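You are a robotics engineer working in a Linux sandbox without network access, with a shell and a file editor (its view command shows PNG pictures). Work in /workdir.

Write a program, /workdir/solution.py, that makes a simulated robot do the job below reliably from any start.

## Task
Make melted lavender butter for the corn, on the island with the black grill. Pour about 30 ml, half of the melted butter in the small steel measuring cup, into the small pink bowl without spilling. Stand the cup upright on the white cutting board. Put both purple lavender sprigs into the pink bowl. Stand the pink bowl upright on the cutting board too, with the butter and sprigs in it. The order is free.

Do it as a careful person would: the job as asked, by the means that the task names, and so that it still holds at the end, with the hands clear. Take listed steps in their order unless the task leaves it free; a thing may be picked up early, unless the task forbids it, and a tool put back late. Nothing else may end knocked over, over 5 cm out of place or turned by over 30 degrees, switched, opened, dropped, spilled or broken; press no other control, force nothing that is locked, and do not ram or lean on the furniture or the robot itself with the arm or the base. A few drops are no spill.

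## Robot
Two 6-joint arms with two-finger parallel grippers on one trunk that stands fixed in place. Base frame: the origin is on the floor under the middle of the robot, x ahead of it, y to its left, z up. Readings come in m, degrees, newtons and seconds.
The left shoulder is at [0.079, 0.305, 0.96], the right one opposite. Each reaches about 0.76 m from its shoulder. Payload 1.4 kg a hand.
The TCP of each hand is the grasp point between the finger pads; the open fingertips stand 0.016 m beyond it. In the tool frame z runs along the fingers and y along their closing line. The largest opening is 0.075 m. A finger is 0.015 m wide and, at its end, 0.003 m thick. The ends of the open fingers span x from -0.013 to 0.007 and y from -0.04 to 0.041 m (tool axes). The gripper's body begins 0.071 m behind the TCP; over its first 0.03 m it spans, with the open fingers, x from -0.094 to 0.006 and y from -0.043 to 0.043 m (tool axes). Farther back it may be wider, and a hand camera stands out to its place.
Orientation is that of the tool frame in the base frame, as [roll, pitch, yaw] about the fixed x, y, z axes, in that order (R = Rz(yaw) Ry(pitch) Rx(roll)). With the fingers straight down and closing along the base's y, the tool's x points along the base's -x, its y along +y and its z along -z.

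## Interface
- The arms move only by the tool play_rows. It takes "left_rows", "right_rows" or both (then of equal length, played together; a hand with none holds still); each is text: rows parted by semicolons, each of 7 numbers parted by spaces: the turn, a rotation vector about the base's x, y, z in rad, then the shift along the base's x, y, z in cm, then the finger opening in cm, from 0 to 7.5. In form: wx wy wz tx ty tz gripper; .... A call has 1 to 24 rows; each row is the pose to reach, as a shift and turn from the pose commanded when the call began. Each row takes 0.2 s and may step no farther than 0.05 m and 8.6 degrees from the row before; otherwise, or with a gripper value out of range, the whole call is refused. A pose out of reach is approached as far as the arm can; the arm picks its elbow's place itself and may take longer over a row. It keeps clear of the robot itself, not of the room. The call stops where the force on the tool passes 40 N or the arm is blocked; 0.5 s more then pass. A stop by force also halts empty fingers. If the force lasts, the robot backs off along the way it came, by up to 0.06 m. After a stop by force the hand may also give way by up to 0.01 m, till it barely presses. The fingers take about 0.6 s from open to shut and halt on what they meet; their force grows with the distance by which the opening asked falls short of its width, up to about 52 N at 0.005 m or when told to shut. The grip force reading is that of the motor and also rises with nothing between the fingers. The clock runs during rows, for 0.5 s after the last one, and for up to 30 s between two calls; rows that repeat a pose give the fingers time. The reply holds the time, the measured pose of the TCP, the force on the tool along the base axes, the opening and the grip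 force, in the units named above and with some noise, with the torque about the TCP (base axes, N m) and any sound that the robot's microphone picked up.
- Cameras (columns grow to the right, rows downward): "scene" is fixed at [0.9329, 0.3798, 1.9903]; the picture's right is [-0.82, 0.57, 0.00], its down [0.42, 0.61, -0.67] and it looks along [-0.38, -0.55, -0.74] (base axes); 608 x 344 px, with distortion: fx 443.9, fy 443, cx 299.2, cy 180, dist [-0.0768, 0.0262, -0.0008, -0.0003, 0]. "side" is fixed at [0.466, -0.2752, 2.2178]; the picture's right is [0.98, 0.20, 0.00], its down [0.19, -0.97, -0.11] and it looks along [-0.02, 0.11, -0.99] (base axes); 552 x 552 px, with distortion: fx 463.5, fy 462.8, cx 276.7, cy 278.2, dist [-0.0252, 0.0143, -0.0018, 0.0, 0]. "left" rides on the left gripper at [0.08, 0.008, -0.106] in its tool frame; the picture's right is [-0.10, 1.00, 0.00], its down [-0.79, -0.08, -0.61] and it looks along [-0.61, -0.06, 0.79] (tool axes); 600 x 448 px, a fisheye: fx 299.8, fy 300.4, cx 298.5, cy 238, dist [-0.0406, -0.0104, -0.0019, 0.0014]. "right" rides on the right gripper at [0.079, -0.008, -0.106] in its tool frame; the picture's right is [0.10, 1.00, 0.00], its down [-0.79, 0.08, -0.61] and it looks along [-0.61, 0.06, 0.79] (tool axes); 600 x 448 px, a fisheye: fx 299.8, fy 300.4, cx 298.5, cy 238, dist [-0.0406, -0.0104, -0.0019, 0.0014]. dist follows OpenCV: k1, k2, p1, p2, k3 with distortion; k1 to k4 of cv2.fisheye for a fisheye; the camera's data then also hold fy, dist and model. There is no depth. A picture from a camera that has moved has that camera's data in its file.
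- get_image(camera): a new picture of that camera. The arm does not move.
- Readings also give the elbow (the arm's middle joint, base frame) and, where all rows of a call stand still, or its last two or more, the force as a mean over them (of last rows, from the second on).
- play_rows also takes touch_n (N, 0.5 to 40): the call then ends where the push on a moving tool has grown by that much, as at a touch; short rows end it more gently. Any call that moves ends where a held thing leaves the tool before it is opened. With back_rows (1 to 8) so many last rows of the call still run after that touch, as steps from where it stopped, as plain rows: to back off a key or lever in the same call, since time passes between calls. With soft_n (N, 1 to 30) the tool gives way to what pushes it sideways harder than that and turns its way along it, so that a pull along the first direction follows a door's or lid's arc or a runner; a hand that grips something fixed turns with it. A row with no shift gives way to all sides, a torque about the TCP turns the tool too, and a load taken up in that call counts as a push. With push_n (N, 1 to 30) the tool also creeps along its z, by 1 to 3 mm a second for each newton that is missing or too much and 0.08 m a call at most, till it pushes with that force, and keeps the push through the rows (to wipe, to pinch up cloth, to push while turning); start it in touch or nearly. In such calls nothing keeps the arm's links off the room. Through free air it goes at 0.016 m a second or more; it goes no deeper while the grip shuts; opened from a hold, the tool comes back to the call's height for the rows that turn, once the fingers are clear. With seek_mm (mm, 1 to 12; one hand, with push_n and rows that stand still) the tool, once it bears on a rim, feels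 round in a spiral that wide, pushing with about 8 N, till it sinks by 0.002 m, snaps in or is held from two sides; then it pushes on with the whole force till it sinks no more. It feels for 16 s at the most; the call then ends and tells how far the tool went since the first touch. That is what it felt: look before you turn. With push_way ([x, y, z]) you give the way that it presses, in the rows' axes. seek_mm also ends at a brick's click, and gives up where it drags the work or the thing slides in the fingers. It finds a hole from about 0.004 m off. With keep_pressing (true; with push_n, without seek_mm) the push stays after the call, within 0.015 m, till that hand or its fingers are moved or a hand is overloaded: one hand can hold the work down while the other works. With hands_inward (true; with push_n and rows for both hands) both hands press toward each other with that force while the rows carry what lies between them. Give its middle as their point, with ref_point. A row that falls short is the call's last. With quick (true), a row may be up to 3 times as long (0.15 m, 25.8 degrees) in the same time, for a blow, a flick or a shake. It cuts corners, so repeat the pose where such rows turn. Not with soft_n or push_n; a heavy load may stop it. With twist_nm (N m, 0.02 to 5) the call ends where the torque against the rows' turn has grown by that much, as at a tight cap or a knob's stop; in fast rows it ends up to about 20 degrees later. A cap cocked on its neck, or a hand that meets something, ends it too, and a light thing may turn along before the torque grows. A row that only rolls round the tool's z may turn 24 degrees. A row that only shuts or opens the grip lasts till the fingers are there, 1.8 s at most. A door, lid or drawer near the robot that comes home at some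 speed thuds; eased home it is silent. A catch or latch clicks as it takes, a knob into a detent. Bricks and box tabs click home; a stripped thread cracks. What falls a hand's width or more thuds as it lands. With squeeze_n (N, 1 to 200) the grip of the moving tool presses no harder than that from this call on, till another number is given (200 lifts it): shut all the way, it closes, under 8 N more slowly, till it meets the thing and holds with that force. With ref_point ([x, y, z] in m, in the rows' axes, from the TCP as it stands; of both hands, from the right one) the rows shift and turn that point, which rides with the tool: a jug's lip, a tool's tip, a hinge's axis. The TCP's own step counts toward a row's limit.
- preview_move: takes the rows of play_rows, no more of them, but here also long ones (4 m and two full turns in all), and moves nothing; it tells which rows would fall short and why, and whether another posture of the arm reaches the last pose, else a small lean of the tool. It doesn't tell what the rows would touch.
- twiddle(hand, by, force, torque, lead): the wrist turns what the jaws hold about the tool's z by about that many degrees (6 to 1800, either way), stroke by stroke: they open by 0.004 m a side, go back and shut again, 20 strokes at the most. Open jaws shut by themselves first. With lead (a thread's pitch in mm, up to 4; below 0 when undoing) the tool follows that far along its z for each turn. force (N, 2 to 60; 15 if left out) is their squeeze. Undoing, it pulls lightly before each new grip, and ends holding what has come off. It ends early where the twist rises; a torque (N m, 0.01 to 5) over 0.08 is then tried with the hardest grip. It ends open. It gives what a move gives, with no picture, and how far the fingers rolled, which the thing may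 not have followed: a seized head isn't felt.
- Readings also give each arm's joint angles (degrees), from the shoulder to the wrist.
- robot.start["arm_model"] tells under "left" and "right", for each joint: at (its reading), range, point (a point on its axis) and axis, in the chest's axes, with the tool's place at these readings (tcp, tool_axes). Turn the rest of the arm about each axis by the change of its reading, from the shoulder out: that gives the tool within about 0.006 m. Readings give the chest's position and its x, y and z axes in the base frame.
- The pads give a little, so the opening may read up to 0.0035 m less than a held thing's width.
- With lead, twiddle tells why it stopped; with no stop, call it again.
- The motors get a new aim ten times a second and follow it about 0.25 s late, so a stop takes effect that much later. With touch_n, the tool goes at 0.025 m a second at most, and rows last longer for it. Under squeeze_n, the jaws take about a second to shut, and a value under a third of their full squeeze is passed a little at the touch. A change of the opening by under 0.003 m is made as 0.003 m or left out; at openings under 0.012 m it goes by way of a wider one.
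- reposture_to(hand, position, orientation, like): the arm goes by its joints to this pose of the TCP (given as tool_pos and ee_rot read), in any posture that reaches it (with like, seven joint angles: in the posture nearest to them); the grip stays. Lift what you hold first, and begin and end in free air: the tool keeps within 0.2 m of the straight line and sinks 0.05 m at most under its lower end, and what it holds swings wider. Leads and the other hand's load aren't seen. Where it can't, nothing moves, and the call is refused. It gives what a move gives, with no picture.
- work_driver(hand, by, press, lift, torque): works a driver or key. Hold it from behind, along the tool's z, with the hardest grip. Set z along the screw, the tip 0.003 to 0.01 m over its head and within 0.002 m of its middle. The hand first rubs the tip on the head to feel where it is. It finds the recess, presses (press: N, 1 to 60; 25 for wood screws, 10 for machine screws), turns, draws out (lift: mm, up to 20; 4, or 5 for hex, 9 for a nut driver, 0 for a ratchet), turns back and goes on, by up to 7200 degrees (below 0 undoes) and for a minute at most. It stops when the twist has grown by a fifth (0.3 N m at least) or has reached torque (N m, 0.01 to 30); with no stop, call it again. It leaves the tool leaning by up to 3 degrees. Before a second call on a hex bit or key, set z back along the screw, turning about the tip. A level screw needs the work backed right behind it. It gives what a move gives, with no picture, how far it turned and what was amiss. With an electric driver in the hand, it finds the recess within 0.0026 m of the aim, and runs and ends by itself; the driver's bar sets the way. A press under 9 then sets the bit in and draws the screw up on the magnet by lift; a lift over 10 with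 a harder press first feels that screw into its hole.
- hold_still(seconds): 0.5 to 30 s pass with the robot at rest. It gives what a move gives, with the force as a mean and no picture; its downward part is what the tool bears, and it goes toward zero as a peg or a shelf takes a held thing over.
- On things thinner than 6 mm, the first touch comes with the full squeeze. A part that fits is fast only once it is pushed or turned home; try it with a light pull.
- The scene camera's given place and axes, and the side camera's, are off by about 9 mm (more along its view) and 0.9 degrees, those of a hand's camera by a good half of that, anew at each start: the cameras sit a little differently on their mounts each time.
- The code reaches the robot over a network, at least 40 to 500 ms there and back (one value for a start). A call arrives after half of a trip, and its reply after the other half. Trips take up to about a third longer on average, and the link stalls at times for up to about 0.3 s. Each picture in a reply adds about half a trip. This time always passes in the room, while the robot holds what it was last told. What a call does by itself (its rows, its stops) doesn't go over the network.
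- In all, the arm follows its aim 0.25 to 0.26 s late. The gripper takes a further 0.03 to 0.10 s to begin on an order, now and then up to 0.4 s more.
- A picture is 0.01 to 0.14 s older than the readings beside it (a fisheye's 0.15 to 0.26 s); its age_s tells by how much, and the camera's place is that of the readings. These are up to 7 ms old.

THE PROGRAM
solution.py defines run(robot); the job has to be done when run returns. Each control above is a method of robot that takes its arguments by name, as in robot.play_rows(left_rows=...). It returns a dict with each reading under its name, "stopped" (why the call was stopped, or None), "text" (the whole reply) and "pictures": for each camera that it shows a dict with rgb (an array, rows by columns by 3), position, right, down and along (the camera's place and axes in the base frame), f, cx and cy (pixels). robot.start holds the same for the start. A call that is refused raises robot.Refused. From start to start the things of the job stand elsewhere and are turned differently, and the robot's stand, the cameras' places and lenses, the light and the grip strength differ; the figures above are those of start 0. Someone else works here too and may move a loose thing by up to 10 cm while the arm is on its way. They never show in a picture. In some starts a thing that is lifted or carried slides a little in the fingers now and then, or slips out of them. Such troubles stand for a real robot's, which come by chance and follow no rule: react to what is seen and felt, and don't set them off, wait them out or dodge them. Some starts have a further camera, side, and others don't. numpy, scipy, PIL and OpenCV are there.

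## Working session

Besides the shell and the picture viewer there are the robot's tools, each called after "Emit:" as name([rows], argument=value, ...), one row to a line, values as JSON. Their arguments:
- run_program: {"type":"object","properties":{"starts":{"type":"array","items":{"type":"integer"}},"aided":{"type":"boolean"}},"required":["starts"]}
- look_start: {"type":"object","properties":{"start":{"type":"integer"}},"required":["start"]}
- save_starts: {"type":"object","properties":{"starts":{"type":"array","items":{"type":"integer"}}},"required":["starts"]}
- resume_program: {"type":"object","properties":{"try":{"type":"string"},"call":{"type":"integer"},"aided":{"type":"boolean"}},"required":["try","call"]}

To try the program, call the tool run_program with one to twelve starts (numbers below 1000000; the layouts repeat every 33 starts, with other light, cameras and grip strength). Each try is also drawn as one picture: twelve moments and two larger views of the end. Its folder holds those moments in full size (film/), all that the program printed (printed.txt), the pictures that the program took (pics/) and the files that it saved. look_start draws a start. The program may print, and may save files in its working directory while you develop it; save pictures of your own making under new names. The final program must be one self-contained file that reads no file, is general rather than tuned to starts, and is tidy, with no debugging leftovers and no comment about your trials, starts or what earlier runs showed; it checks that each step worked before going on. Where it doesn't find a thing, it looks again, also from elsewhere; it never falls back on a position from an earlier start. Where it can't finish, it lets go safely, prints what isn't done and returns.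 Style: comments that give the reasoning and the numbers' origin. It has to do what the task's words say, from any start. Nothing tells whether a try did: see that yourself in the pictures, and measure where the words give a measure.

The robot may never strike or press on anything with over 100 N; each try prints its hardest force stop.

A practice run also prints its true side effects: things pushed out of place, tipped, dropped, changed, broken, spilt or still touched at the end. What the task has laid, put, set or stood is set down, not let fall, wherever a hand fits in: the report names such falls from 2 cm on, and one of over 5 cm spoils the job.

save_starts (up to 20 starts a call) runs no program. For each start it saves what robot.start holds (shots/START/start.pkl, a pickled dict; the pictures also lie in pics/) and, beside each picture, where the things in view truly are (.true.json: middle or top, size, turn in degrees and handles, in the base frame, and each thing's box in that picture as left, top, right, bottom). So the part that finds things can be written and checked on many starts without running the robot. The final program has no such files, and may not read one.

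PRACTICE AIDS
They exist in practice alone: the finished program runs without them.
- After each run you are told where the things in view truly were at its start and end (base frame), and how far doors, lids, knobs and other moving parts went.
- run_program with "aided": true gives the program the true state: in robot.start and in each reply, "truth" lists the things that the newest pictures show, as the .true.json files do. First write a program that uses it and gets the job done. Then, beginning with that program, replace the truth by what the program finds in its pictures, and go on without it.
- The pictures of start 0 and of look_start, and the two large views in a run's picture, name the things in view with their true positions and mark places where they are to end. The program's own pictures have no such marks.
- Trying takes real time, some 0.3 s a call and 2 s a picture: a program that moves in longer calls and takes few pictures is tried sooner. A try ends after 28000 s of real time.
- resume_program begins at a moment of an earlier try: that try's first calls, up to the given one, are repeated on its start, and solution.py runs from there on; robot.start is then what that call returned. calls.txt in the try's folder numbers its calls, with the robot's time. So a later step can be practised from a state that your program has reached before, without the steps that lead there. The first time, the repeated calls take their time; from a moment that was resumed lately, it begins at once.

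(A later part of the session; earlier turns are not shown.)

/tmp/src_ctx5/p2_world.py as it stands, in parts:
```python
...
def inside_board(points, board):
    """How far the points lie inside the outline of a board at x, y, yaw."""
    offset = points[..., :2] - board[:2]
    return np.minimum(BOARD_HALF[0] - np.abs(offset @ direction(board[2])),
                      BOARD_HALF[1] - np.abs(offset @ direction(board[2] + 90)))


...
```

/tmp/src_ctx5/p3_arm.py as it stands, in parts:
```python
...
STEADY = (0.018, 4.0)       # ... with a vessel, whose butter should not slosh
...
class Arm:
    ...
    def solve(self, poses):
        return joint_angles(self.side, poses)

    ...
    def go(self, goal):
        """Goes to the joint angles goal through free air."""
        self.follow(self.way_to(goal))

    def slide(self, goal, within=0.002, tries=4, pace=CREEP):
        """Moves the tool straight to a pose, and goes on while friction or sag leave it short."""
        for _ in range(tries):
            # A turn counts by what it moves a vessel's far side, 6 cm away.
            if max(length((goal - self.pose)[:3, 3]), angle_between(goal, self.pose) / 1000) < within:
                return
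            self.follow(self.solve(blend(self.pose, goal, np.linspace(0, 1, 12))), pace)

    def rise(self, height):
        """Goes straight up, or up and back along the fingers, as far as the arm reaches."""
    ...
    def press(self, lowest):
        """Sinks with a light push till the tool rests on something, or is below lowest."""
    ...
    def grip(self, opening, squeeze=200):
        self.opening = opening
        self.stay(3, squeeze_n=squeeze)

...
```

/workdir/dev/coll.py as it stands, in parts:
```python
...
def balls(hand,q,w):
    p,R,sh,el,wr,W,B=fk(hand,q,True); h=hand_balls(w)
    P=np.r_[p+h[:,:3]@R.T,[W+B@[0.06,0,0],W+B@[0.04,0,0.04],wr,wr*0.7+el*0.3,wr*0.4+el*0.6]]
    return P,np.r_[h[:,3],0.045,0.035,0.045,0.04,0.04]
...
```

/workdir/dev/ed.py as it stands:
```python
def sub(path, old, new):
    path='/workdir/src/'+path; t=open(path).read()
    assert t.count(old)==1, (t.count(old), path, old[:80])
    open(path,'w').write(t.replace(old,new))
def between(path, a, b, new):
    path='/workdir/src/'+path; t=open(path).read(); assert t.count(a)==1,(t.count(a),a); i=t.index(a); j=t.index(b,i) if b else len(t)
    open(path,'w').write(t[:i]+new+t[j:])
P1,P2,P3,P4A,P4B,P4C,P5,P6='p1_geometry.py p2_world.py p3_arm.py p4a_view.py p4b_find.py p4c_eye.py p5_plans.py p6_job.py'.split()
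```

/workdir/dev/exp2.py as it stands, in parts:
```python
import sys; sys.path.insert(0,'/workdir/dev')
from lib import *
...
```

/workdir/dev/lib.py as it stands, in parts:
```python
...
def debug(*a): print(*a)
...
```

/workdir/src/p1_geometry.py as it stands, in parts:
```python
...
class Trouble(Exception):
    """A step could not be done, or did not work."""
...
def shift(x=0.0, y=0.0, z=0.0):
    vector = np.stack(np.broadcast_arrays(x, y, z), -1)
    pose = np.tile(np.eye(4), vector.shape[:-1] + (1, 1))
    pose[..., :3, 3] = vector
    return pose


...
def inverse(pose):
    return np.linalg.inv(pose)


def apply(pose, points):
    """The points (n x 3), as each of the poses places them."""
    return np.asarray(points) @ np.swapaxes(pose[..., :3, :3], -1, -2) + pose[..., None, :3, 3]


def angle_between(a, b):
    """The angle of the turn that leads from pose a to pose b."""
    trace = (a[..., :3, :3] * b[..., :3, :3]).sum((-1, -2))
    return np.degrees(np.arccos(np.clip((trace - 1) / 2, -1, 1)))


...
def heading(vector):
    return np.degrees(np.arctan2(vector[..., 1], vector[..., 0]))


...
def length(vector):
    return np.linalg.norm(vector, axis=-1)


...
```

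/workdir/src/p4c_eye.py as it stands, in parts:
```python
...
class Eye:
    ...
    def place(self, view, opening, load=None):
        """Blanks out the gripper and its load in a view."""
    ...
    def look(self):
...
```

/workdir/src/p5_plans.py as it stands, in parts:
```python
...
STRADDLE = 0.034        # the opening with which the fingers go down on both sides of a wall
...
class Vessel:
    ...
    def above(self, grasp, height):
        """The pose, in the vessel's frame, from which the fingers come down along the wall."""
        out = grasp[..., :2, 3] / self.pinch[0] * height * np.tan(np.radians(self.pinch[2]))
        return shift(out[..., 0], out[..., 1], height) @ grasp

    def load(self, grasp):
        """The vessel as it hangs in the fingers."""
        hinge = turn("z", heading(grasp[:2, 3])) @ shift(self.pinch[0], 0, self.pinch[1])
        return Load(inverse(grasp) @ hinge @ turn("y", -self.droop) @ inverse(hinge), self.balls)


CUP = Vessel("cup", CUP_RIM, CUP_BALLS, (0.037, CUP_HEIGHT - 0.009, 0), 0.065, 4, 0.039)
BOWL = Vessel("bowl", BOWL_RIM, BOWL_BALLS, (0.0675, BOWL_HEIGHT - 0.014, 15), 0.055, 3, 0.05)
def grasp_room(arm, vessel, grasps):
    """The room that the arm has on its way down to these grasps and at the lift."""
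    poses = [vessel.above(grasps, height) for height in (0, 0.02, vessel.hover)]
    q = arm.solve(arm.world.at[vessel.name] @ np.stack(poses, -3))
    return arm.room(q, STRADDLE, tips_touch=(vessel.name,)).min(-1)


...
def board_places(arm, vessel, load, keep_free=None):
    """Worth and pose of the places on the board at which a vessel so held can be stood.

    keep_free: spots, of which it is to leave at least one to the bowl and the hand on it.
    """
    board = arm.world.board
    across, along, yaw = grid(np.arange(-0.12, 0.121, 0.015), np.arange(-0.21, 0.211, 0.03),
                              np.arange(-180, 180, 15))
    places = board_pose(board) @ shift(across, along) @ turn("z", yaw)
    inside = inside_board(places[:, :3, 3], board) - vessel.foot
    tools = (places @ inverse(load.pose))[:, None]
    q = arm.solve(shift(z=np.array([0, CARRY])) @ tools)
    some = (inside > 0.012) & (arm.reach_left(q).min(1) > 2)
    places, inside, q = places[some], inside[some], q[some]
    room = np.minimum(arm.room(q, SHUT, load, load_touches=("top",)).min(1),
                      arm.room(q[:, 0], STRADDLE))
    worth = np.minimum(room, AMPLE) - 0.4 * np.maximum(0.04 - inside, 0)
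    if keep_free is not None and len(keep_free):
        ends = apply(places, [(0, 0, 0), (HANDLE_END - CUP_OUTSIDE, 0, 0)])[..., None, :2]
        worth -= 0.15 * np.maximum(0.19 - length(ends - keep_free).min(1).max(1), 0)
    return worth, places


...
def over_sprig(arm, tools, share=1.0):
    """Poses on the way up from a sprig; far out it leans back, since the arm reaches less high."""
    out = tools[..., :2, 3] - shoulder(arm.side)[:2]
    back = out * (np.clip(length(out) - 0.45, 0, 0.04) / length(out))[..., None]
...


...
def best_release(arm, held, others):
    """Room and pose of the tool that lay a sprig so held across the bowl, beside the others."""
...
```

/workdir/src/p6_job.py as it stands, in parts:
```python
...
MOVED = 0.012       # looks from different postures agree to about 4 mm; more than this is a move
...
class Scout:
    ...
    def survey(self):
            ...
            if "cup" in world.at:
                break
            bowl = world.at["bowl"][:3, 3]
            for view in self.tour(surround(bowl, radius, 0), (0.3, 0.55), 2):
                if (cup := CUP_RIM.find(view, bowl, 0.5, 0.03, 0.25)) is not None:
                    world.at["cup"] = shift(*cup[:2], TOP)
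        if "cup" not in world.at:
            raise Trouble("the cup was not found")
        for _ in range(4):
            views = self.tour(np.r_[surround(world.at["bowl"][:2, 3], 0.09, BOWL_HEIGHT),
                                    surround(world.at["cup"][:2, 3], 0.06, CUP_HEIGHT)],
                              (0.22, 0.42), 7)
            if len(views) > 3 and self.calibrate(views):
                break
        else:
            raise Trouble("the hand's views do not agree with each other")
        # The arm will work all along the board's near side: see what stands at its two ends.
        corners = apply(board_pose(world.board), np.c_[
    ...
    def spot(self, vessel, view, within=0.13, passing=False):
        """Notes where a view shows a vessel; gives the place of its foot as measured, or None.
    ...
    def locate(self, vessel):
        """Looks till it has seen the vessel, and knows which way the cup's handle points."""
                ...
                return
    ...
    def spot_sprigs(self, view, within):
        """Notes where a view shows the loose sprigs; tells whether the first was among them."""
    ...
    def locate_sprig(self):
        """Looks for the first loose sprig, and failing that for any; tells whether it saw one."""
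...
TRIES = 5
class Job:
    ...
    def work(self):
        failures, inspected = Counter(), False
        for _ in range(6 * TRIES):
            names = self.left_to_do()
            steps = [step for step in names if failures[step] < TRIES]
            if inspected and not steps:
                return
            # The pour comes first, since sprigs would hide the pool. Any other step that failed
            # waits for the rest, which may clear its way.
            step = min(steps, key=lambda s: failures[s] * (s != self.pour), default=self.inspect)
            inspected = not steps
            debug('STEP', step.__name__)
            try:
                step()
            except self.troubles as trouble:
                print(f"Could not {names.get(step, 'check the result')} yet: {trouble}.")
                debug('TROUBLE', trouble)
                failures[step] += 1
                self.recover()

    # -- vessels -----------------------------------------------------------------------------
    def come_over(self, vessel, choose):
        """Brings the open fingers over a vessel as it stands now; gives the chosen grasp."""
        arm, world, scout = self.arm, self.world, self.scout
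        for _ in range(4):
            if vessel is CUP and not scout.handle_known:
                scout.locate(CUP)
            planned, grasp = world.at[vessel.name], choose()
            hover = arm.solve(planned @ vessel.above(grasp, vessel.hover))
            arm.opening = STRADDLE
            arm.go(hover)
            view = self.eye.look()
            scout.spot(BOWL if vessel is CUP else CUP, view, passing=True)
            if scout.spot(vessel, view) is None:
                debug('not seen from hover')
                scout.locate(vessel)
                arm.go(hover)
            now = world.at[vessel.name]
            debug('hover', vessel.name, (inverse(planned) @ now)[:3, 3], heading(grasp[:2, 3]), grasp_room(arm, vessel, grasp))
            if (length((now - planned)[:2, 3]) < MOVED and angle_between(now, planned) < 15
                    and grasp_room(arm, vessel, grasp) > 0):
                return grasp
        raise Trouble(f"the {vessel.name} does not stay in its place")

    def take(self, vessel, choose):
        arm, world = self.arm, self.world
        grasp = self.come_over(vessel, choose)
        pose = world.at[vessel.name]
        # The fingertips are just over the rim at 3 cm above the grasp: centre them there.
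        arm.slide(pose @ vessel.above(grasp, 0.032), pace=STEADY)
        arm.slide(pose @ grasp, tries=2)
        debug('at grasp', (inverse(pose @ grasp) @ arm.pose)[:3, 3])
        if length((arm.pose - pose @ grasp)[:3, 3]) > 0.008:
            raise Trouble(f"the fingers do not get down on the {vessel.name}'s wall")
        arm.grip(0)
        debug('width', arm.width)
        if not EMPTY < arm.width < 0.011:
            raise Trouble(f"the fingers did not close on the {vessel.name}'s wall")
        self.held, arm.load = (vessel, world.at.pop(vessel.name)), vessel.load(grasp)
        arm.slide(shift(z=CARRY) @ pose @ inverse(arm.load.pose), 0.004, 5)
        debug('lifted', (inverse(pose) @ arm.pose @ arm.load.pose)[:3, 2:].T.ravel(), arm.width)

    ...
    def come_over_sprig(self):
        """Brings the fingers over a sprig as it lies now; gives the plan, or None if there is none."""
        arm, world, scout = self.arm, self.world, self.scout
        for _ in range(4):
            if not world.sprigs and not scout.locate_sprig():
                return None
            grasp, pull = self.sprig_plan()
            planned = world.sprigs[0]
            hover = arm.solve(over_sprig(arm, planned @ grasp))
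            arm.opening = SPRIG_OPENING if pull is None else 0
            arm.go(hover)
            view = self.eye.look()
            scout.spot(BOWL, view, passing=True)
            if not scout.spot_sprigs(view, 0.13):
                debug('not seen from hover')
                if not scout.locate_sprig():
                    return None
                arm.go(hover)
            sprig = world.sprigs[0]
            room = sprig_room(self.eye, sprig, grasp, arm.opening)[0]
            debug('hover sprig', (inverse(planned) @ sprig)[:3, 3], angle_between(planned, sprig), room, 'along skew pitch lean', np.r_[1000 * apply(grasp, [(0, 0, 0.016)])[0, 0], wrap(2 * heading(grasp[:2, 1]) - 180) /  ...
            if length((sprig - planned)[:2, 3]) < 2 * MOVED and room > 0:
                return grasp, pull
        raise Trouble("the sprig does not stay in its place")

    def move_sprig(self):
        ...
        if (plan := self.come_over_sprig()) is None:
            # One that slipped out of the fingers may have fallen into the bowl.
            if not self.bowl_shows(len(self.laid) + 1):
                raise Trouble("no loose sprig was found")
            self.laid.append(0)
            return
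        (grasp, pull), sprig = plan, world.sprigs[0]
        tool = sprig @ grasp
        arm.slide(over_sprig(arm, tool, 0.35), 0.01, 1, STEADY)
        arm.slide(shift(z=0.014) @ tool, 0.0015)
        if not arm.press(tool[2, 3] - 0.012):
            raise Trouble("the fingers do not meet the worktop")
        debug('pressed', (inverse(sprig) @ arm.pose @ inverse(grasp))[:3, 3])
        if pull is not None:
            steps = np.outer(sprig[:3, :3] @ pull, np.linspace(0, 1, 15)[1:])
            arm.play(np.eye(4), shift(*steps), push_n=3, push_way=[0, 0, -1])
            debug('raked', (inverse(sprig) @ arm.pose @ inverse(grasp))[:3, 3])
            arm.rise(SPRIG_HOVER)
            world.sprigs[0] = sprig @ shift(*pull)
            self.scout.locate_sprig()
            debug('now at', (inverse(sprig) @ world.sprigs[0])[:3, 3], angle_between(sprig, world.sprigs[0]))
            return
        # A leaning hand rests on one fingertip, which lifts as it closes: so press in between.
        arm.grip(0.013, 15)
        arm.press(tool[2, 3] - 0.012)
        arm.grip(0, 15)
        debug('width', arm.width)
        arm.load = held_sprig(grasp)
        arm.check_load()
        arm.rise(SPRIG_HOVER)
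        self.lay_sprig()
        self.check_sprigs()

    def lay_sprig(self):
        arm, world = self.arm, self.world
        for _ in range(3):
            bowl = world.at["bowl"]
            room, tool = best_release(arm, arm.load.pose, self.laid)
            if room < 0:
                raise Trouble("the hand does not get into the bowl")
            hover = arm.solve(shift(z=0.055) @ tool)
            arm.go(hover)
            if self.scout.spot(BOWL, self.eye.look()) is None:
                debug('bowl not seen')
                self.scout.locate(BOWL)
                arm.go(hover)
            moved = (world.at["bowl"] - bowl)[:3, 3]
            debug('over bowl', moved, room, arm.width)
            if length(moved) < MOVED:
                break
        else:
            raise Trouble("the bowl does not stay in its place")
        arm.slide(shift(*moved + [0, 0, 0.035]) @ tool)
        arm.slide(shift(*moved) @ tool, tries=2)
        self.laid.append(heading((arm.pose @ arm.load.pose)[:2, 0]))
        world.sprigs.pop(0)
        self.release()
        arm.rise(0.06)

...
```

```bash
cd /workdir; grep -n " 29[0-9]\.\| 30[0-9]\." runs/026_start228/calls.txt; cat > solution.py <<'EOF'
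import numpy as np
def run(robot):
    def stay(n,g,z=0,**o):
        r=robot.play_rows(right_rows='; '.join(['0 0 0 0 0 %.2f %.2f'%(z,g)]*n),**o)
        print(g,z,o,np.round(r['right_tool_pos'],4),r['right_ft_force'],r['right_width'],r['right_gripper_force'],(r['stopped'] or '')[:30]); return r
    stay(3,0,squeeze_n=5); stay(3,0); stay(3,0,2); stay(3,0)
EOF
grep -h -A3 "hover sprig" runs/02[6]*/log.txt runs/017*/log.txt | grep "hover sprig\|width" | sed 's/.*lean//; s/.*\] width/ w/' | tr -d '\n' | sed 's/ \[/\n[/g' | sort | paste - - -
```

```text
136:136 290.6 s hold_still
137:137 290.8 s get_image
138:138 294.6 s play_rows
139:139 296.4 s play_rows
140:140 297.9 s play_rows
141:141 299.3 s play_rows
142:142 301.2 s play_rows
143:143 302.6 s play_rows
144:144 304.6 s play_rows
145:145 306.1 s play_rows
146:146 308.7 s play_rows
147:147 309.6 s play_rows
	[  6.   0.  27. -25.]	[  8.   0. -10.  -0.] None w 0.0063
[ -5.   0.  34. -30.]	[ -6. -15.  20.   8.] None w 0.0043	[ 0.  0.  0. 25.]
[ 0.0296 -0.0634  0.    ]	[ 25.   0.  36. -25.]	[ 5.  0. 40. -0.] None w 0.0058
[ 5.  0. 40. -0.] None w 0.0064	[ 5.  0. 40. -0.] None w 0.0067	[ 6.  0. 30. -0.] None w 0.0051
[ 6.  0. 30. -0.] None w 0.0055	[ 6.  0. 30. -0.] None w 0.0062	[ 6.  0. 30. -0.] None w 0.007
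[ 7.  0.  9. 20.]	[ 7.  0. 10. -0.] None w 0.0054	[ 7.  0. 10. -0.] None w 0.0062
[ 7.  0. 20. -0.] None w 0.0041	[ 7.  0. 20. -0.] None w 0.0047	[ 7.  0. 20. -0.] None w 0.0059
[ 7.  0. 20. -0.] None w 0.007	[-0.  0. -0. 25.]	[-0.0296  0.0634  0.    ]
[-0.0296 -0.0634  0.    ]	[-5.  0. 40. -0.] None	[-5.  0. 40. -0.] None w 0.0
[-5.  0. 40. -0.] None w 0.0036	[-5.  0. 40. -4.] None w 0.0042	[-5.  0. 40. -4.] None w 0.0059
[-5.  0. 40. -8.] None w 0.004	[-6.  0. 30. -0.] None w 0.0038	[-6.  0. 30. -0.] None w 0.0043
[-6.  0. 30. -8.] None w 0.0043	[-7.  0. 10.  8.] None w 0.0057	[-7.  0. 10. -0.] None
[-7.  0. 10. -0.] None w 0.0039	[-7.  0. 10. -0.] None w 0.004	[-7.  0. 10. -0.] None w 0.0058
[-7.  0. 20. -0.] None w 0.0041	[-7.  0. 20. -0.] None w 0.0042	[-7.  0. 20. -0.] None w 0.0042
[-7.  0. 20. -0.] None w 0.0044	[0.   0.07 0.  ]	[0.0169 0.0363 0.    ]
[0.0296 0.0634 0.    ]	[19.  0. 40. -0.] None w 0.0055	[19.  0. 40. -4.] None w 0.0068
```

Emit:
resume_program(try="026_start228", call=143)

```text
start 228: the program ran to its end; ended at 308 s after 4 calls; force stops 0; side effects: none; picture: runs/029_start228/film.png
truly, at the start (base frame, m): measuring cup middle [0.45, -0.481, 0.946], turned 64.0 degrees; small bowl middle [0.484, -0.242, 0.957], turned 90.0 degrees; cutting board top [0.716, -0.452, 0.924], turned 90.0 degrees; lavender sprig middle [0.327, -0.155, 0.924], turned -180.0 degrees; pink bowl top [0.484, -0.242, 0.927], turned 90.0 degrees; lavender sprig middle [0.332, -0.228, 0.924], turned 138.0 degrees; teaspoon middle [0.325, -0.383, 0.928], turned -83.0 degrees; electric grill cord middle [0.449, 0.484, 0.93]; corn cob middle [0.428, 0.048, 1.077], turned -90.0 degrees; corn cob middle [0.504, 0.076, 1.076], turned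 90.0 degrees; grill plate middle [0.542, 0.078, 1.048], turned 90.0 degrees; chicken thigh middle [0.603, 0.168, 1.066]; electric grill middle [0.542, 0.078, 0.98], turned 90.0 degrees; jar cap middle [0.525, -0.659, 1.032], turned 117.0 degrees; lavender jar middle [0.525, -0.659, 0.976], turned 117.0 degrees; tongs middle [0.647, 0.385, 0.935], turned -170.0 degrees
truly, at the end (base frame, m): measuring cup middle [0.613, -0.433, 0.95], turned 153.0 degrees; small bowl middle [0.484, -0.242, 0.957], turned 90.0 degrees; cutting board top [0.716, -0.452, 0.924], turned 90.0 degrees; lavender sprig middle [0.349, -0.215, 0.924], turned -168.0 degrees; pink bowl top [0.484, -0.242, 0.927], turned 90.0 degrees; lavender sprig middle [0.485, -0.242, 0.961], turned -180.0 degrees; teaspoon middle [0.325, -0.383, 0.928], turned -83.0 degrees; electric grill cord middle [0.449, 0.484, 0.93]; corn cob middle [0.428, 0.048, 1.077], turned -90.0 degrees; corn cob middle [0.504, 0.076, 1.076], turned 90.0 degrees; chicken drumstick middle [0.579, -0.004, 1.066]; grill plate middle [0.542, 0.078, 1.048], turned 90.0 degrees; electric grill middle [0.542, 0.078, 0.98], turned 90.0 degrees; chicken thigh middle [0.603, 0.168, 1.066]; chicken thigh middle [0.652, -0.009, 1.065]; tongs middle [0.647, 0.385, 0.935], turned -170.0 degrees
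0 0 {'squeeze_n': 5} [ 0.3359 -0.1446  0.9423] [-1.6, -1.0, 3.8] 0.0 43.4 
0 0 {} [ 0.3359 -0.1446  0.9423] [-0.3, -1.5, 3.6] 0.0 43.5 
0 2 {} [ 0.3318 -0.148   0.9483] [0.3, -0.5, -2.4] 0.0 43.8 
0 0 {} [ 0.3319 -0.148   0.9485] [-0.5, -0.7, -1.6] 0.0 44.3
```

```bash
cd /workdir; cat > solution.py <<'EOF'
import numpy as np
def run(robot):
    def show(r): print(r['t'], r['right_tool_pos'], [(t['name'],t.get('centre')) for t in r.get('truth',[]) if 'sprig' in t['name']])
    show(robot.start)
    for k in range(8):
        r=robot.play_rows(right_rows='0 0 0 0 0 -0.5 2.8; 0 0 0 0 0 -1 2.8'); g=robot.get_image(camera='scene'); show({**r,**g})
EOF
```

```text
(no output)
```

Emit:
resume_program(try="026_start228", call=137, aided=true)

```text
start 228: the program ran to its end; ended at 301 s after 16 calls; force stops 0; side effects: none; picture: runs/030_start228/film.png
truly, at the start (base frame, m): measuring cup middle [0.45, -0.481, 0.946], turned 64.0 degrees; small bowl middle [0.484, -0.242, 0.957], turned 90.0 degrees; cutting board top [0.716, -0.452, 0.924], turned 90.0 degrees; lavender sprig middle [0.327, -0.155, 0.924], turned -180.0 degrees; pink bowl top [0.484, -0.242, 0.927], turned 90.0 degrees; lavender sprig middle [0.332, -0.228, 0.924], turned 138.0 degrees; teaspoon middle [0.325, -0.383, 0.928], turned -83.0 degrees; electric grill cord middle [0.449, 0.484, 0.93]; corn cob middle [0.428, 0.048, 1.077], turned -90.0 degrees; corn cob middle [0.504, 0.076, 1.076], turned 90.0 degrees; grill plate middle [0.542, 0.078, 1.048], turned 90.0 degrees; chicken thigh middle [0.603, 0.168, 1.066]; electric grill middle [0.542, 0.078, 0.98], turned 90.0 degrees; jar cap middle [0.525, -0.659, 1.032], turned 117.0 degrees; lavender jar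 middle [0.525, -0.659, 0.976], turned 117.0 degrees; tongs middle [0.647, 0.385, 0.935], turned -170.0 degrees
truly, at the end (base frame, m): measuring cup middle [0.613, -0.433, 0.95], turned 153.0 degrees; small bowl middle [0.484, -0.242, 0.957], turned 90.0 degrees; cutting board top [0.716, -0.452, 0.924], turned 90.0 degrees; lavender sprig middle [0.349, -0.215, 0.924], turned -168.0 degrees; pink bowl top [0.484, -0.242, 0.927], turned 90.0 degrees; lavender sprig middle [0.485, -0.242, 0.961], turned -180.0 degrees; teaspoon middle [0.325, -0.383, 0.928], turned -83.0 degrees; electric grill cord middle [0.449, 0.484, 0.93]; corn cob middle [0.428, 0.048, 1.077], turned -90.0 degrees; chicken drumstick middle [0.579, -0.004, 1.066]; corn cob middle [0.504, 0.076, 1.076], turned 90.0 degrees; electric grill middle [0.542, 0.078, 0.98], turned 90.0 degrees; grill plate middle [0.542, 0.078, 1.048], turned 90.0 degrees; chicken thigh middle [0.603, 0.168, 1.066]; chicken thigh middle [0.652, -0.009, 1.065]; tongs middle [0.647, 0.385, 0.935], turned -170.0 degrees
290.8 [0.3376, -0.1484, 1.0253] [('lavender sprig', [0.327, -0.155, 0.924]), ('lavender sprig', [0.485, -0.242, 0.961])]
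291.9 [0.3376, -0.1485, 1.0155] [('lavender sprig', [0.327, -0.155, 0.924]), ('lavender sprig', [0.485, -0.242, 0.961])]
293.2 [0.3379, -0.1478, 1.0059] [('lavender sprig', [0.327, -0.155, 0.924]), ('lavender sprig', [0.485, -0.242, 0.961])]
294.4 [0.3378, -0.1478, 0.9961] [('lavender sprig', [0.349, -0.215, 0.924]), ('lavender sprig', [0.485, -0.242, 0.961])]
295.7 [0.3376, -0.1478, 0.9858] [('lavender sprig', [0.349, -0.215, 0.924]), ('lavender sprig', [0.485, -0.242, 0.961])]
296.9 [0.3371, -0.1481, 0.9762] [('lavender sprig', [0.349, -0.215, 0.924]), ('lavender sprig', [0.485, -0.242, 0.961])]
298.2 [0.3378, -0.1472, 0.969] [('lavender sprig', [0.349, -0.215, 0.924]), ('lavender sprig', [0.485, -0.242, 0.961])]
299.4 [0.3368, -0.1478, 0.9593] [('lavender sprig', [0.349, -0.215, 0.924]), ('lavender sprig', [0.485, -0.242, 0.961])]
300.7 [0.3375, -0.1476, 0.949] [('lavender sprig', [0.349, -0.215, 0.924]), ('lavender sprig', [0.485, -0.242, 0.961])]
```

```bash
cd /workdir; grep -H TROUBLE runs/01[37]*/log.txt runs/02[456]*/log.txt | cut -c6-170; cat > /tmp/ed3.py <<'EOF'
import sys; sys.path.insert(0,'/workdir/dev')
from ed import *
between(P6,'''    def come_over(self, vessel, choose):''','''        debug('at grasp',''','''    def stays(self, vessel, pose):
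        now = self.world.at[vessel.name]
        return length((now - pose)[:2, 3]) < MOVED and angle_between(now, pose) < 15

    def approach(self, vessel, high, low, trust):
        """Brings the tool to a high and then a low pose over a vessel, and looks at each.

        Tells whether the vessel stayed in its place. The poses are in its frame. With trust,
        the low look need not show it: from some sides the hand hides it.
        """
        arm, world, scout = self.arm, self.world, self.scout
        planned = world.at[vessel.name]
        arm.go(arm.solve(planned @ high))
        view = self.eye.look()
        scout.spot(BOWL if vessel is CUP else CUP, view, passing=True)
        if scout.spot(vessel, view) is None:
            debug('not seen from hover')
            scout.locate(vessel)
            arm.go(arm.solve(planned @ high))
        debug('hover', vessel.name, (world.at[vessel.name] - planned)[:3, 3], angle_between(world.at[vessel.name], planned))
        if not self.stays(vessel, planned):
            return False
        planned = world.at[vessel.name]
        arm.slide(planned @ low, 0.003, 3, STEADY)
        seen = scout.spot(vessel, self.eye.look()) is not None
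        debug('low look', vessel.name, seen, (world.at[vessel.name] - planned)[:3, 3], angle_between(world.at[vessel.name], planned))
        if (seen or trust) and self.stays(vessel, planned):
            return True
        arm.rise(0.03)
        return False

    def come_over(self, vessel, choose):
        """Brings the open fingers over a vessel as it stands now; gives the chosen grasp."""
        for count in range(TRIES):
            if vessel is CUP and not self.scout.handle_known:
                self.scout.locate(CUP)
            grasp = choose()
            self.arm.opening = STRADDLE
            # The fingertips are just over the rim at 35 mm above the grasp.
            high, low = vessel.above(grasp, vessel.hover), vessel.above(grasp, 0.035)
            if (self.approach(vessel, high, low, count > 1)
                    and grasp_room(self.arm, vessel, grasp) > 0):
                debug('grasp', heading(grasp[:2, 3]), grasp_room(self.arm, vessel, grasp))
                return grasp
        raise Trouble(f"the {vessel.name} does not stay in its place")

    def take(self, vessel, choose):
        arm, world = self.arm, self.world
        grasp = self.come_over(vessel, choose)
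        pose = world.at[vessel.name]
        arm.slide(pose @ vessel.above(grasp, 0.03))
        arm.slide(pose @ grasp, tries=2)
''')
between(P6,'''    def lay_sprig(self):''','''        self.laid.append(heading(''','''    def lay_sprig(self):
        arm, world = self.arm, self.world
        for count in range(TRIES):
            room, tool = best_release(arm, arm.load.pose, self.laid)
            if room < 0:
                raise Trouble("the hand does not get into the bowl")
            tool = inverse(world.at["bowl"]) @ tool
            # The sprig is just over the rim at 35 mm above where it is let go.
            if self.approach(BOWL, shift(z=0.055) @ tool, shift(z=0.035) @ tool, count > 1):
                break
        else:
            raise Trouble("the bowl does not stay in its place")
        debug('release', room, arm.width)
        arm.slide(world.at["bowl"] @ shift(z=0.03) @ tool)
        arm.slide(world.at["bowl"] @ tool, tries=2)
''')
sub(P6,'''        for _ in range(4):
            if not world.sprigs and not scout.locate_sprig():''','''        for _ in range(TRIES):
            if not world.sprigs and not scout.locate_sprig():''')
sub(P6,'''            if length((sprig - planned)[:2, 3]) < 2 * MOVED and room > 0:
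                return grasp, pull
''','''            if length((sprig - planned)[:2, 3]) > 2 * MOVED or room <= 0:
                continue
            # From low down the fingers hide part of it, so that look only counts for a move.
            arm.slide(over_sprig(arm, sprig @ grasp, 0.35), 0.01, 1, STEADY)
            seen = scout.spot_sprigs(self.eye.look(), 0.13)
            debug('low look sprig', seen, (inverse(sprig) @ world.sprigs[0])[:3, 3], angle_between(sprig, world.sprigs[0]))
            if length((world.sprigs[0] - sprig)[:2, 3]) < MOVED:
                world.sprigs[0] = sprig
                return grasp, pull
            arm.rise(0.05)
''')
sub(P6,'''            scout.spot_sprigs''' if False else '''            seen = scout.spot_sprigs(self.eye.look(), 0.13)
            debug('low look sprig', seen, ''','''            scout.spot_sprigs(self.eye.look(), 0.13)
            debug('low look sprig', world.sprigs[0] is not sprig, ''')
sub(P6,'''        arm.slide(over_sprig(arm, tool, 0.35), 0.01, 1, STEADY)
        arm.slide(shift(z=0.014) @ tool, 0.0015)
''','''        arm.slide(shift(z=0.014) @ tool, 0.0015)
''')
sub(P6,'''        arm.grip(0.013, 15)
        arm.press(tool[2, 3] - 0.012)
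        arm.grip(0, 15)
''','''        arm.grip(0.013)
        arm.press(tool[2, 3] - 0.012)
        # Under 8 N the fingers shut slowly, and do not ride up over the thin stem.
        arm.grip(0, 6)
''')
sub(P6,'''            # The pour comes first, since sprigs would hide the pool. Any other step that failed
            # waits for the rest, which may clear its way.
            step = min(steps, key=lambda s: failures[s] * (s != self.pour), default=self.inspect)
''','''            # The pour comes first, since sprigs would hide the pool. Any other step that failed
            # twice waits for the rest, which may clear its way.
            step = min(steps, key=lambda s: failures[s] // 2 * (s != self.pour),
                       default=self.inspect)
''')
sub(P5,'''    inside = inside_board(places[:, :3, 3], board) - vessel.foot
''','''    # Not just the foot is to be on the board, but most of the cup's handle too.
    middle = (vessel.balls[:, :3].min(0) + vessel.balls[:, :3].max(0)) / 2
    inside = np.minimum(inside_board(places[:, :3, 3], board) - vessel.foot,
                        inside_board(apply(places, [middle])[:, 0], board) - 0.022)
''')
EOF
python3 /tmp/ed3.py; cd dev;  (python3 t_feas.py 0 > /tmp/f0.txt &  python3 t_feas.py 1 > /tmp/f1.txt; wait); sort -n /tmp/f0.txt /tmp/f1.txt | cut -d' ' -f1-11 | paste - -
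```

```text
013_start100/log.txt:[261s cpu 76 v26] TROUBLE put the sprigs into the bowl the fingers hold nothing
013_start100/log.txt:[297s cpu 87 v29] TROUBLE put the sprigs into the bowl the fingers hold nothing
013_start100/log.txt:[337s cpu 98 v32] TROUBLE put the sprigs into the bowl the fingers hold nothing
013_start101/log.txt:[296s cpu 86 v31] TROUBLE put the sprigs into the bowl the fingers hold nothing
013_start101/log.txt:[315s cpu 88 v32] TROUBLE put the sprigs into the bowl the fingers hold nothing
013_start101/log.txt:[318s cpu 88 v32] TROUBLE put the sprigs into the bowl no grasp on the sprig will do
013_start102/log.txt:[205s cpu 84 v23] TROUBLE stand the cup on the board no grasp on the cup will do
013_start102/log.txt:[208s cpu 84 v23] TROUBLE stand the cup on the board no grasp on the cup will do
013_start102/log.txt:[211s cpu 84 v23] TROUBLE stand the cup on the board no grasp on the cup will do
013_start102/log.txt:[213s cpu 84 v23] TROUBLE stand the cup on the board no grasp on the cup will do
013_start102/log.txt:[410s cpu 123 v38] TROUBLE check the result the cup was not found
013_start105/log.txt:[209s cpu 78 v21] TROUBLE put the sprigs into the bowl the fingers hold nothing
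013_start105/log.txt:[212s cpu 78 v21] TROUBLE put the sprigs into the bowl no grasp on the sprig will do
013_start105/log.txt:[213s cpu 78 v21] TROUBLE put the sprigs into the bowl no grasp on the sprig will do
013_start105/log.txt:[214s cpu 78 v21] TROUBLE put the sprigs into the bowl no grasp on the sprig will do
017_start105/log.txt:[138s cpu 48 v16] TROUBLE the bowl is no longer under the cup
017_start105/log.txt:[202s cpu 59 v21] TROUBLE the arm was stopped: stopped in row 7 (left hand): the held thing left the tool; the commanded pose is now the measure
017_start117/log.txt:[687s cpu 168 v68] TROUBLE no loose sprig was found
017_start117/log.txt:[842s cpu 213 v82] TROUBLE no loose sprig was found
017_start117/log.txt:[1028s cpu 247 v108] TROUBLE no loose sprig was found
017_start117/log.txt:[1157s cpu 267 v122] TROUBLE no loose sprig was found
017_start117/log.txt:[1274s cpu 283 v136] TROUBLE no loose sprig was found
024_start133/log.txt:[100s cpu 37 v10] TROUBLE the fingers do not get down on the cup's wall
024_start139/log.txt:[133s cpu 40 v12] TROUBLE the bowl is not under the cup
024_start139/log.txt:[185s cpu 50 v16] TROUBLE no grasp on the cup will do
024_start139/log.txt:[189s cpu 50 v16] TROUBLE no grasp on the cup will do
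025_start185/log.txt:[163s cpu 62 v13] TROUBLE a way leads out of the arm's reach
026_start228/log.txt:[305s cpu 70 v29] TROUBLE the fingers hold nothing
026_start228/log.txt:[374s cpu 76 v33] TROUBLE the arm was stopped: stopped in row 1 (right hand): the force on the tool passed its limit at 40 N (the readings are f
0 grasp 0.012 pour 0.022 room 0.030 place 0.015 spots 4	1 grasp 0.012 pour 0.020 room 0.030 place 0.011 spots 7
2 grasp 0.009 pour 0.017 room 0.042 place 0.010 spots 1	3 grasp 0.012 pour 0.022 room 0.040 place 0.011 spots 3
4 grasp 0.009 pour 0.022 room 0.037 place 0.008 spots 1	5 grasp 0.012 pour 0.017 room 0.033 place 0.019 spots 2
6 grasp 0.009 pour 0.017 room 0.042 place 0.010 spots 1	7 grasp 0.009 pour 0.019 room 0.028 place 0.008 spots 5
8 grasp 0.012 pour 0.022 room 0.030 place 0.015 spots 4	9 grasp 0.009 pour 0.017 room 0.039 place -0.001 spots 3
10 grasp 0.009 pour 0.019 room 0.035 place 0.010 spots 1	11 grasp 0.012 pour 0.022 room 0.028 place 0.015 spots 8
12 grasp 0.009 pour 0.022 room 0.037 place 0.014 spots 1	13 grasp 0.012 pour 0.022 room 0.025 place 0.019 spots 3
14 grasp 0.012 pour 0.022 room 0.038 place 0.019 spots 6	15 grasp 0.009 pour 0.022 room 0.037 place 0.011 spots 1
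16 grasp 0.009 pour 0.022 room 0.034 place 0.013 spots 1	17 grasp 0.012 pour 0.022 room 0.040 place 0.011 spots 3
18 grasp 0.009 pour 0.019 room 0.035 place 0.010 spots 1	19 grasp 0.012 pour 0.020 room 0.022 place 0.009 spots 5
20 grasp 0.009 pour 0.017 room 0.042 place 0.008 spots 1	21 grasp 0.012 pour 0.011 room 0.012 place 0.009 spots 6
22 grasp 0.009 pour 0.022 room 0.034 place 0.012 spots 3	23 grasp 0.012 pour 0.022 room 0.062 place 0.009 spots 3
24 grasp 0.012 pour 0.017 room 0.029 place 0.015 spots 4	25 grasp 0.012 pour 0.020 room 0.034 place 0.013 spots 4
26 grasp 0.009 pour 0.017 room 0.034 place 0.010 spots 3	27 grasp 0.009 pour 0.014 room 0.034 place 0.010 spots 3
28 grasp 0.012 pour 0.022 room 0.040 place 0.011 spots 3	29 grasp 0.009 pour 0.022 room 0.031 place 0.014 spots 1
30 grasp 0.012 pour 0.020 room 0.034 place 0.009 spots 3	31 grasp 0.012 pour 0.022 room 0.024 place 0.015 spots 8
32 grasp 0.012 pour 0.020 room 0.023 place 0.009 spots 3	
```

```bash
cd /workdir; sed -n 1,45p runs/017_start105/log.txt | cut -c1-220; python3 dev/build.py; python3 -c "import solution"
```

```text
[40s cpu 20 v7] calib 0.2477 True [ 0.0433 -0.3587  0.6165  1.0474  1.1477  1.9955] [-0.002   0.0053  0.0097 -0.2113  0.4822  0.3282] True 14
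[63s cpu 42 v9] depths 0.0205 [0.02   0.0205 0.0215 0.021  0.0205 0.017 ]
[63s cpu 42 v9] world [0.71  0.499 0.   ] [0.532 1.037 4.   ] [array([0.518, 0.291, 0.032, 1.045]), array([0.622, 0.163, 0.065, 1.045])] {'bowl': (array([0.4766, 0.7123, 0.9219]), 0.0), 'cup': (array([0.4044, 0.4782, 0.9
[63s cpu 42 v9] STEP pour
[90s cpu 44 v10] hover cup [-0.0018  0.0035 -0.0022] 75.0 0.0118
[96s cpu 44 v10] at grasp [-0.0008  0.0001 -0.0014]
[97s cpu 44 v10] width 0.0053
[102s cpu 44 v10] lifted [ 0.0025  0.0047  1.      0.0002 -0.0007  0.0308] 0.005
[103s cpu 44 v10] pour 0.0107 -135 -75
[112s cpu 46 v11] aim [0.0035 0.0025 0.0011]
[118s cpu 47 v12] meter 38 37.0 0.0 [-0.0004 -0.0033  0.0013]
[123s cpu 47 v13] meter 42.0 42.2 0.0 [-0.0007 -0.0032  0.0016]
[128s cpu 48 v14] meter 46.0 46.2 0.0 [-0.0007 -0.0032  0.0016]
[133s cpu 48 v15] meter 50.0 49.8 6.0656 [-0.0006 -0.0039  0.0028]
[138s cpu 48 v16] TROUBLE the bowl is no longer under the cup
[138s cpu 48 v16] place cup 0.0204 [0.635 0.439] 0.075
[159s cpu 53 v16] stood [-0.018   0.0137  0.9997  0.0028 -0.0008  0.0032] 0.005
[182s cpu 58 v20] STEP pour
[188s cpu 59 v21] hover cup [ 0.003   0.0005 -0.0012] 60.0 0.0093
[196s cpu 59 v21] at grasp [-0.0027  0.0009 -0.0027]
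[197s cpu 59 v21] width 0.0059
[202s cpu 59 v21] TROUBLE the arm was stopped: stopped in row 7 (left hand): the held thing left the tool; the commanded pose is now the measured one
[214s cpu 62 v23] STEP pour
[219s cpu 63 v24] hover cup [-0.0001 -0.0022  0.0003] 30.0 0.0093
[227s cpu 63 v24] at grasp [-0.0002  0.0001 -0.0016]
[228s cpu 63 v24] width 0.0069
[232s cpu 63 v24] lifted [ 0.005  -0.0032  1.      0.0008 -0.      0.0299] 0.0066
[234s cpu 63 v24] pour 0.018 -150 -60
[248s cpu 65 v25] aim [0.0044 0.0004 0.    ]
[253s cpu 65 v26] meter 38 37.9 4.9781 [-0.001  -0.0006  0.0005]
[258s cpu 65 v27] meter 42.0 42.1 4.9655 [-0.0018 -0.0002  0.0006]
[263s cpu 66 v28] meter 46.0 45.9 5.0171 [-0.0017 -0.0006  0.0005]
[268s cpu 66 v29] meter 50.0 50.2 16.6072 [-0.002  -0.0002  0.0004]
[270s cpu 66 v30] meter 50.0 50.2 17.2235 [-0.0023 -0.0002 -0.    ]
[274s cpu 67 v31] meter 54.0 54.2 29.4904 [-0.0021 -0.0003  0.0001]
[281s cpu 67 v31] place cup 0.0145 [0.635 0.589] 0.075
[294s cpu 70 v31] stood [ 0.0017  0.0095  1.      0.0004 -0.0021  0.0061] 0.0066
[311s cpu 74 v34] poured 29.4904 [34.18150907231676] [0.01600000000000001, 0.01500000000000001]
[311s cpu 74 v34] STEP move_sprig
[320s cpu 76 v35] hover sprig [-0.0093  0.0028  0.    ] 0.0 0.009 along skew pitch lean [ -6. -15.  20.   8.] None
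[333s cpu 76 v35] pressed [0.0003 0.0003 0.0056]
[338s cpu 76 v35] width 0.0043
[348s cpu 77 v36] over bowl [ 0.0081 -0.0005  0.0003] 0.018 0.0043
[358s cpu 77 v36] STEP move_sprig
[368s cpu 81 v37] hover sprig [ 0.0153 -0.0001  0.    ] 4.0 0.02 along skew pitch lean [-0.  0. -0. 25.] [0.   0.07 0.  ]
```

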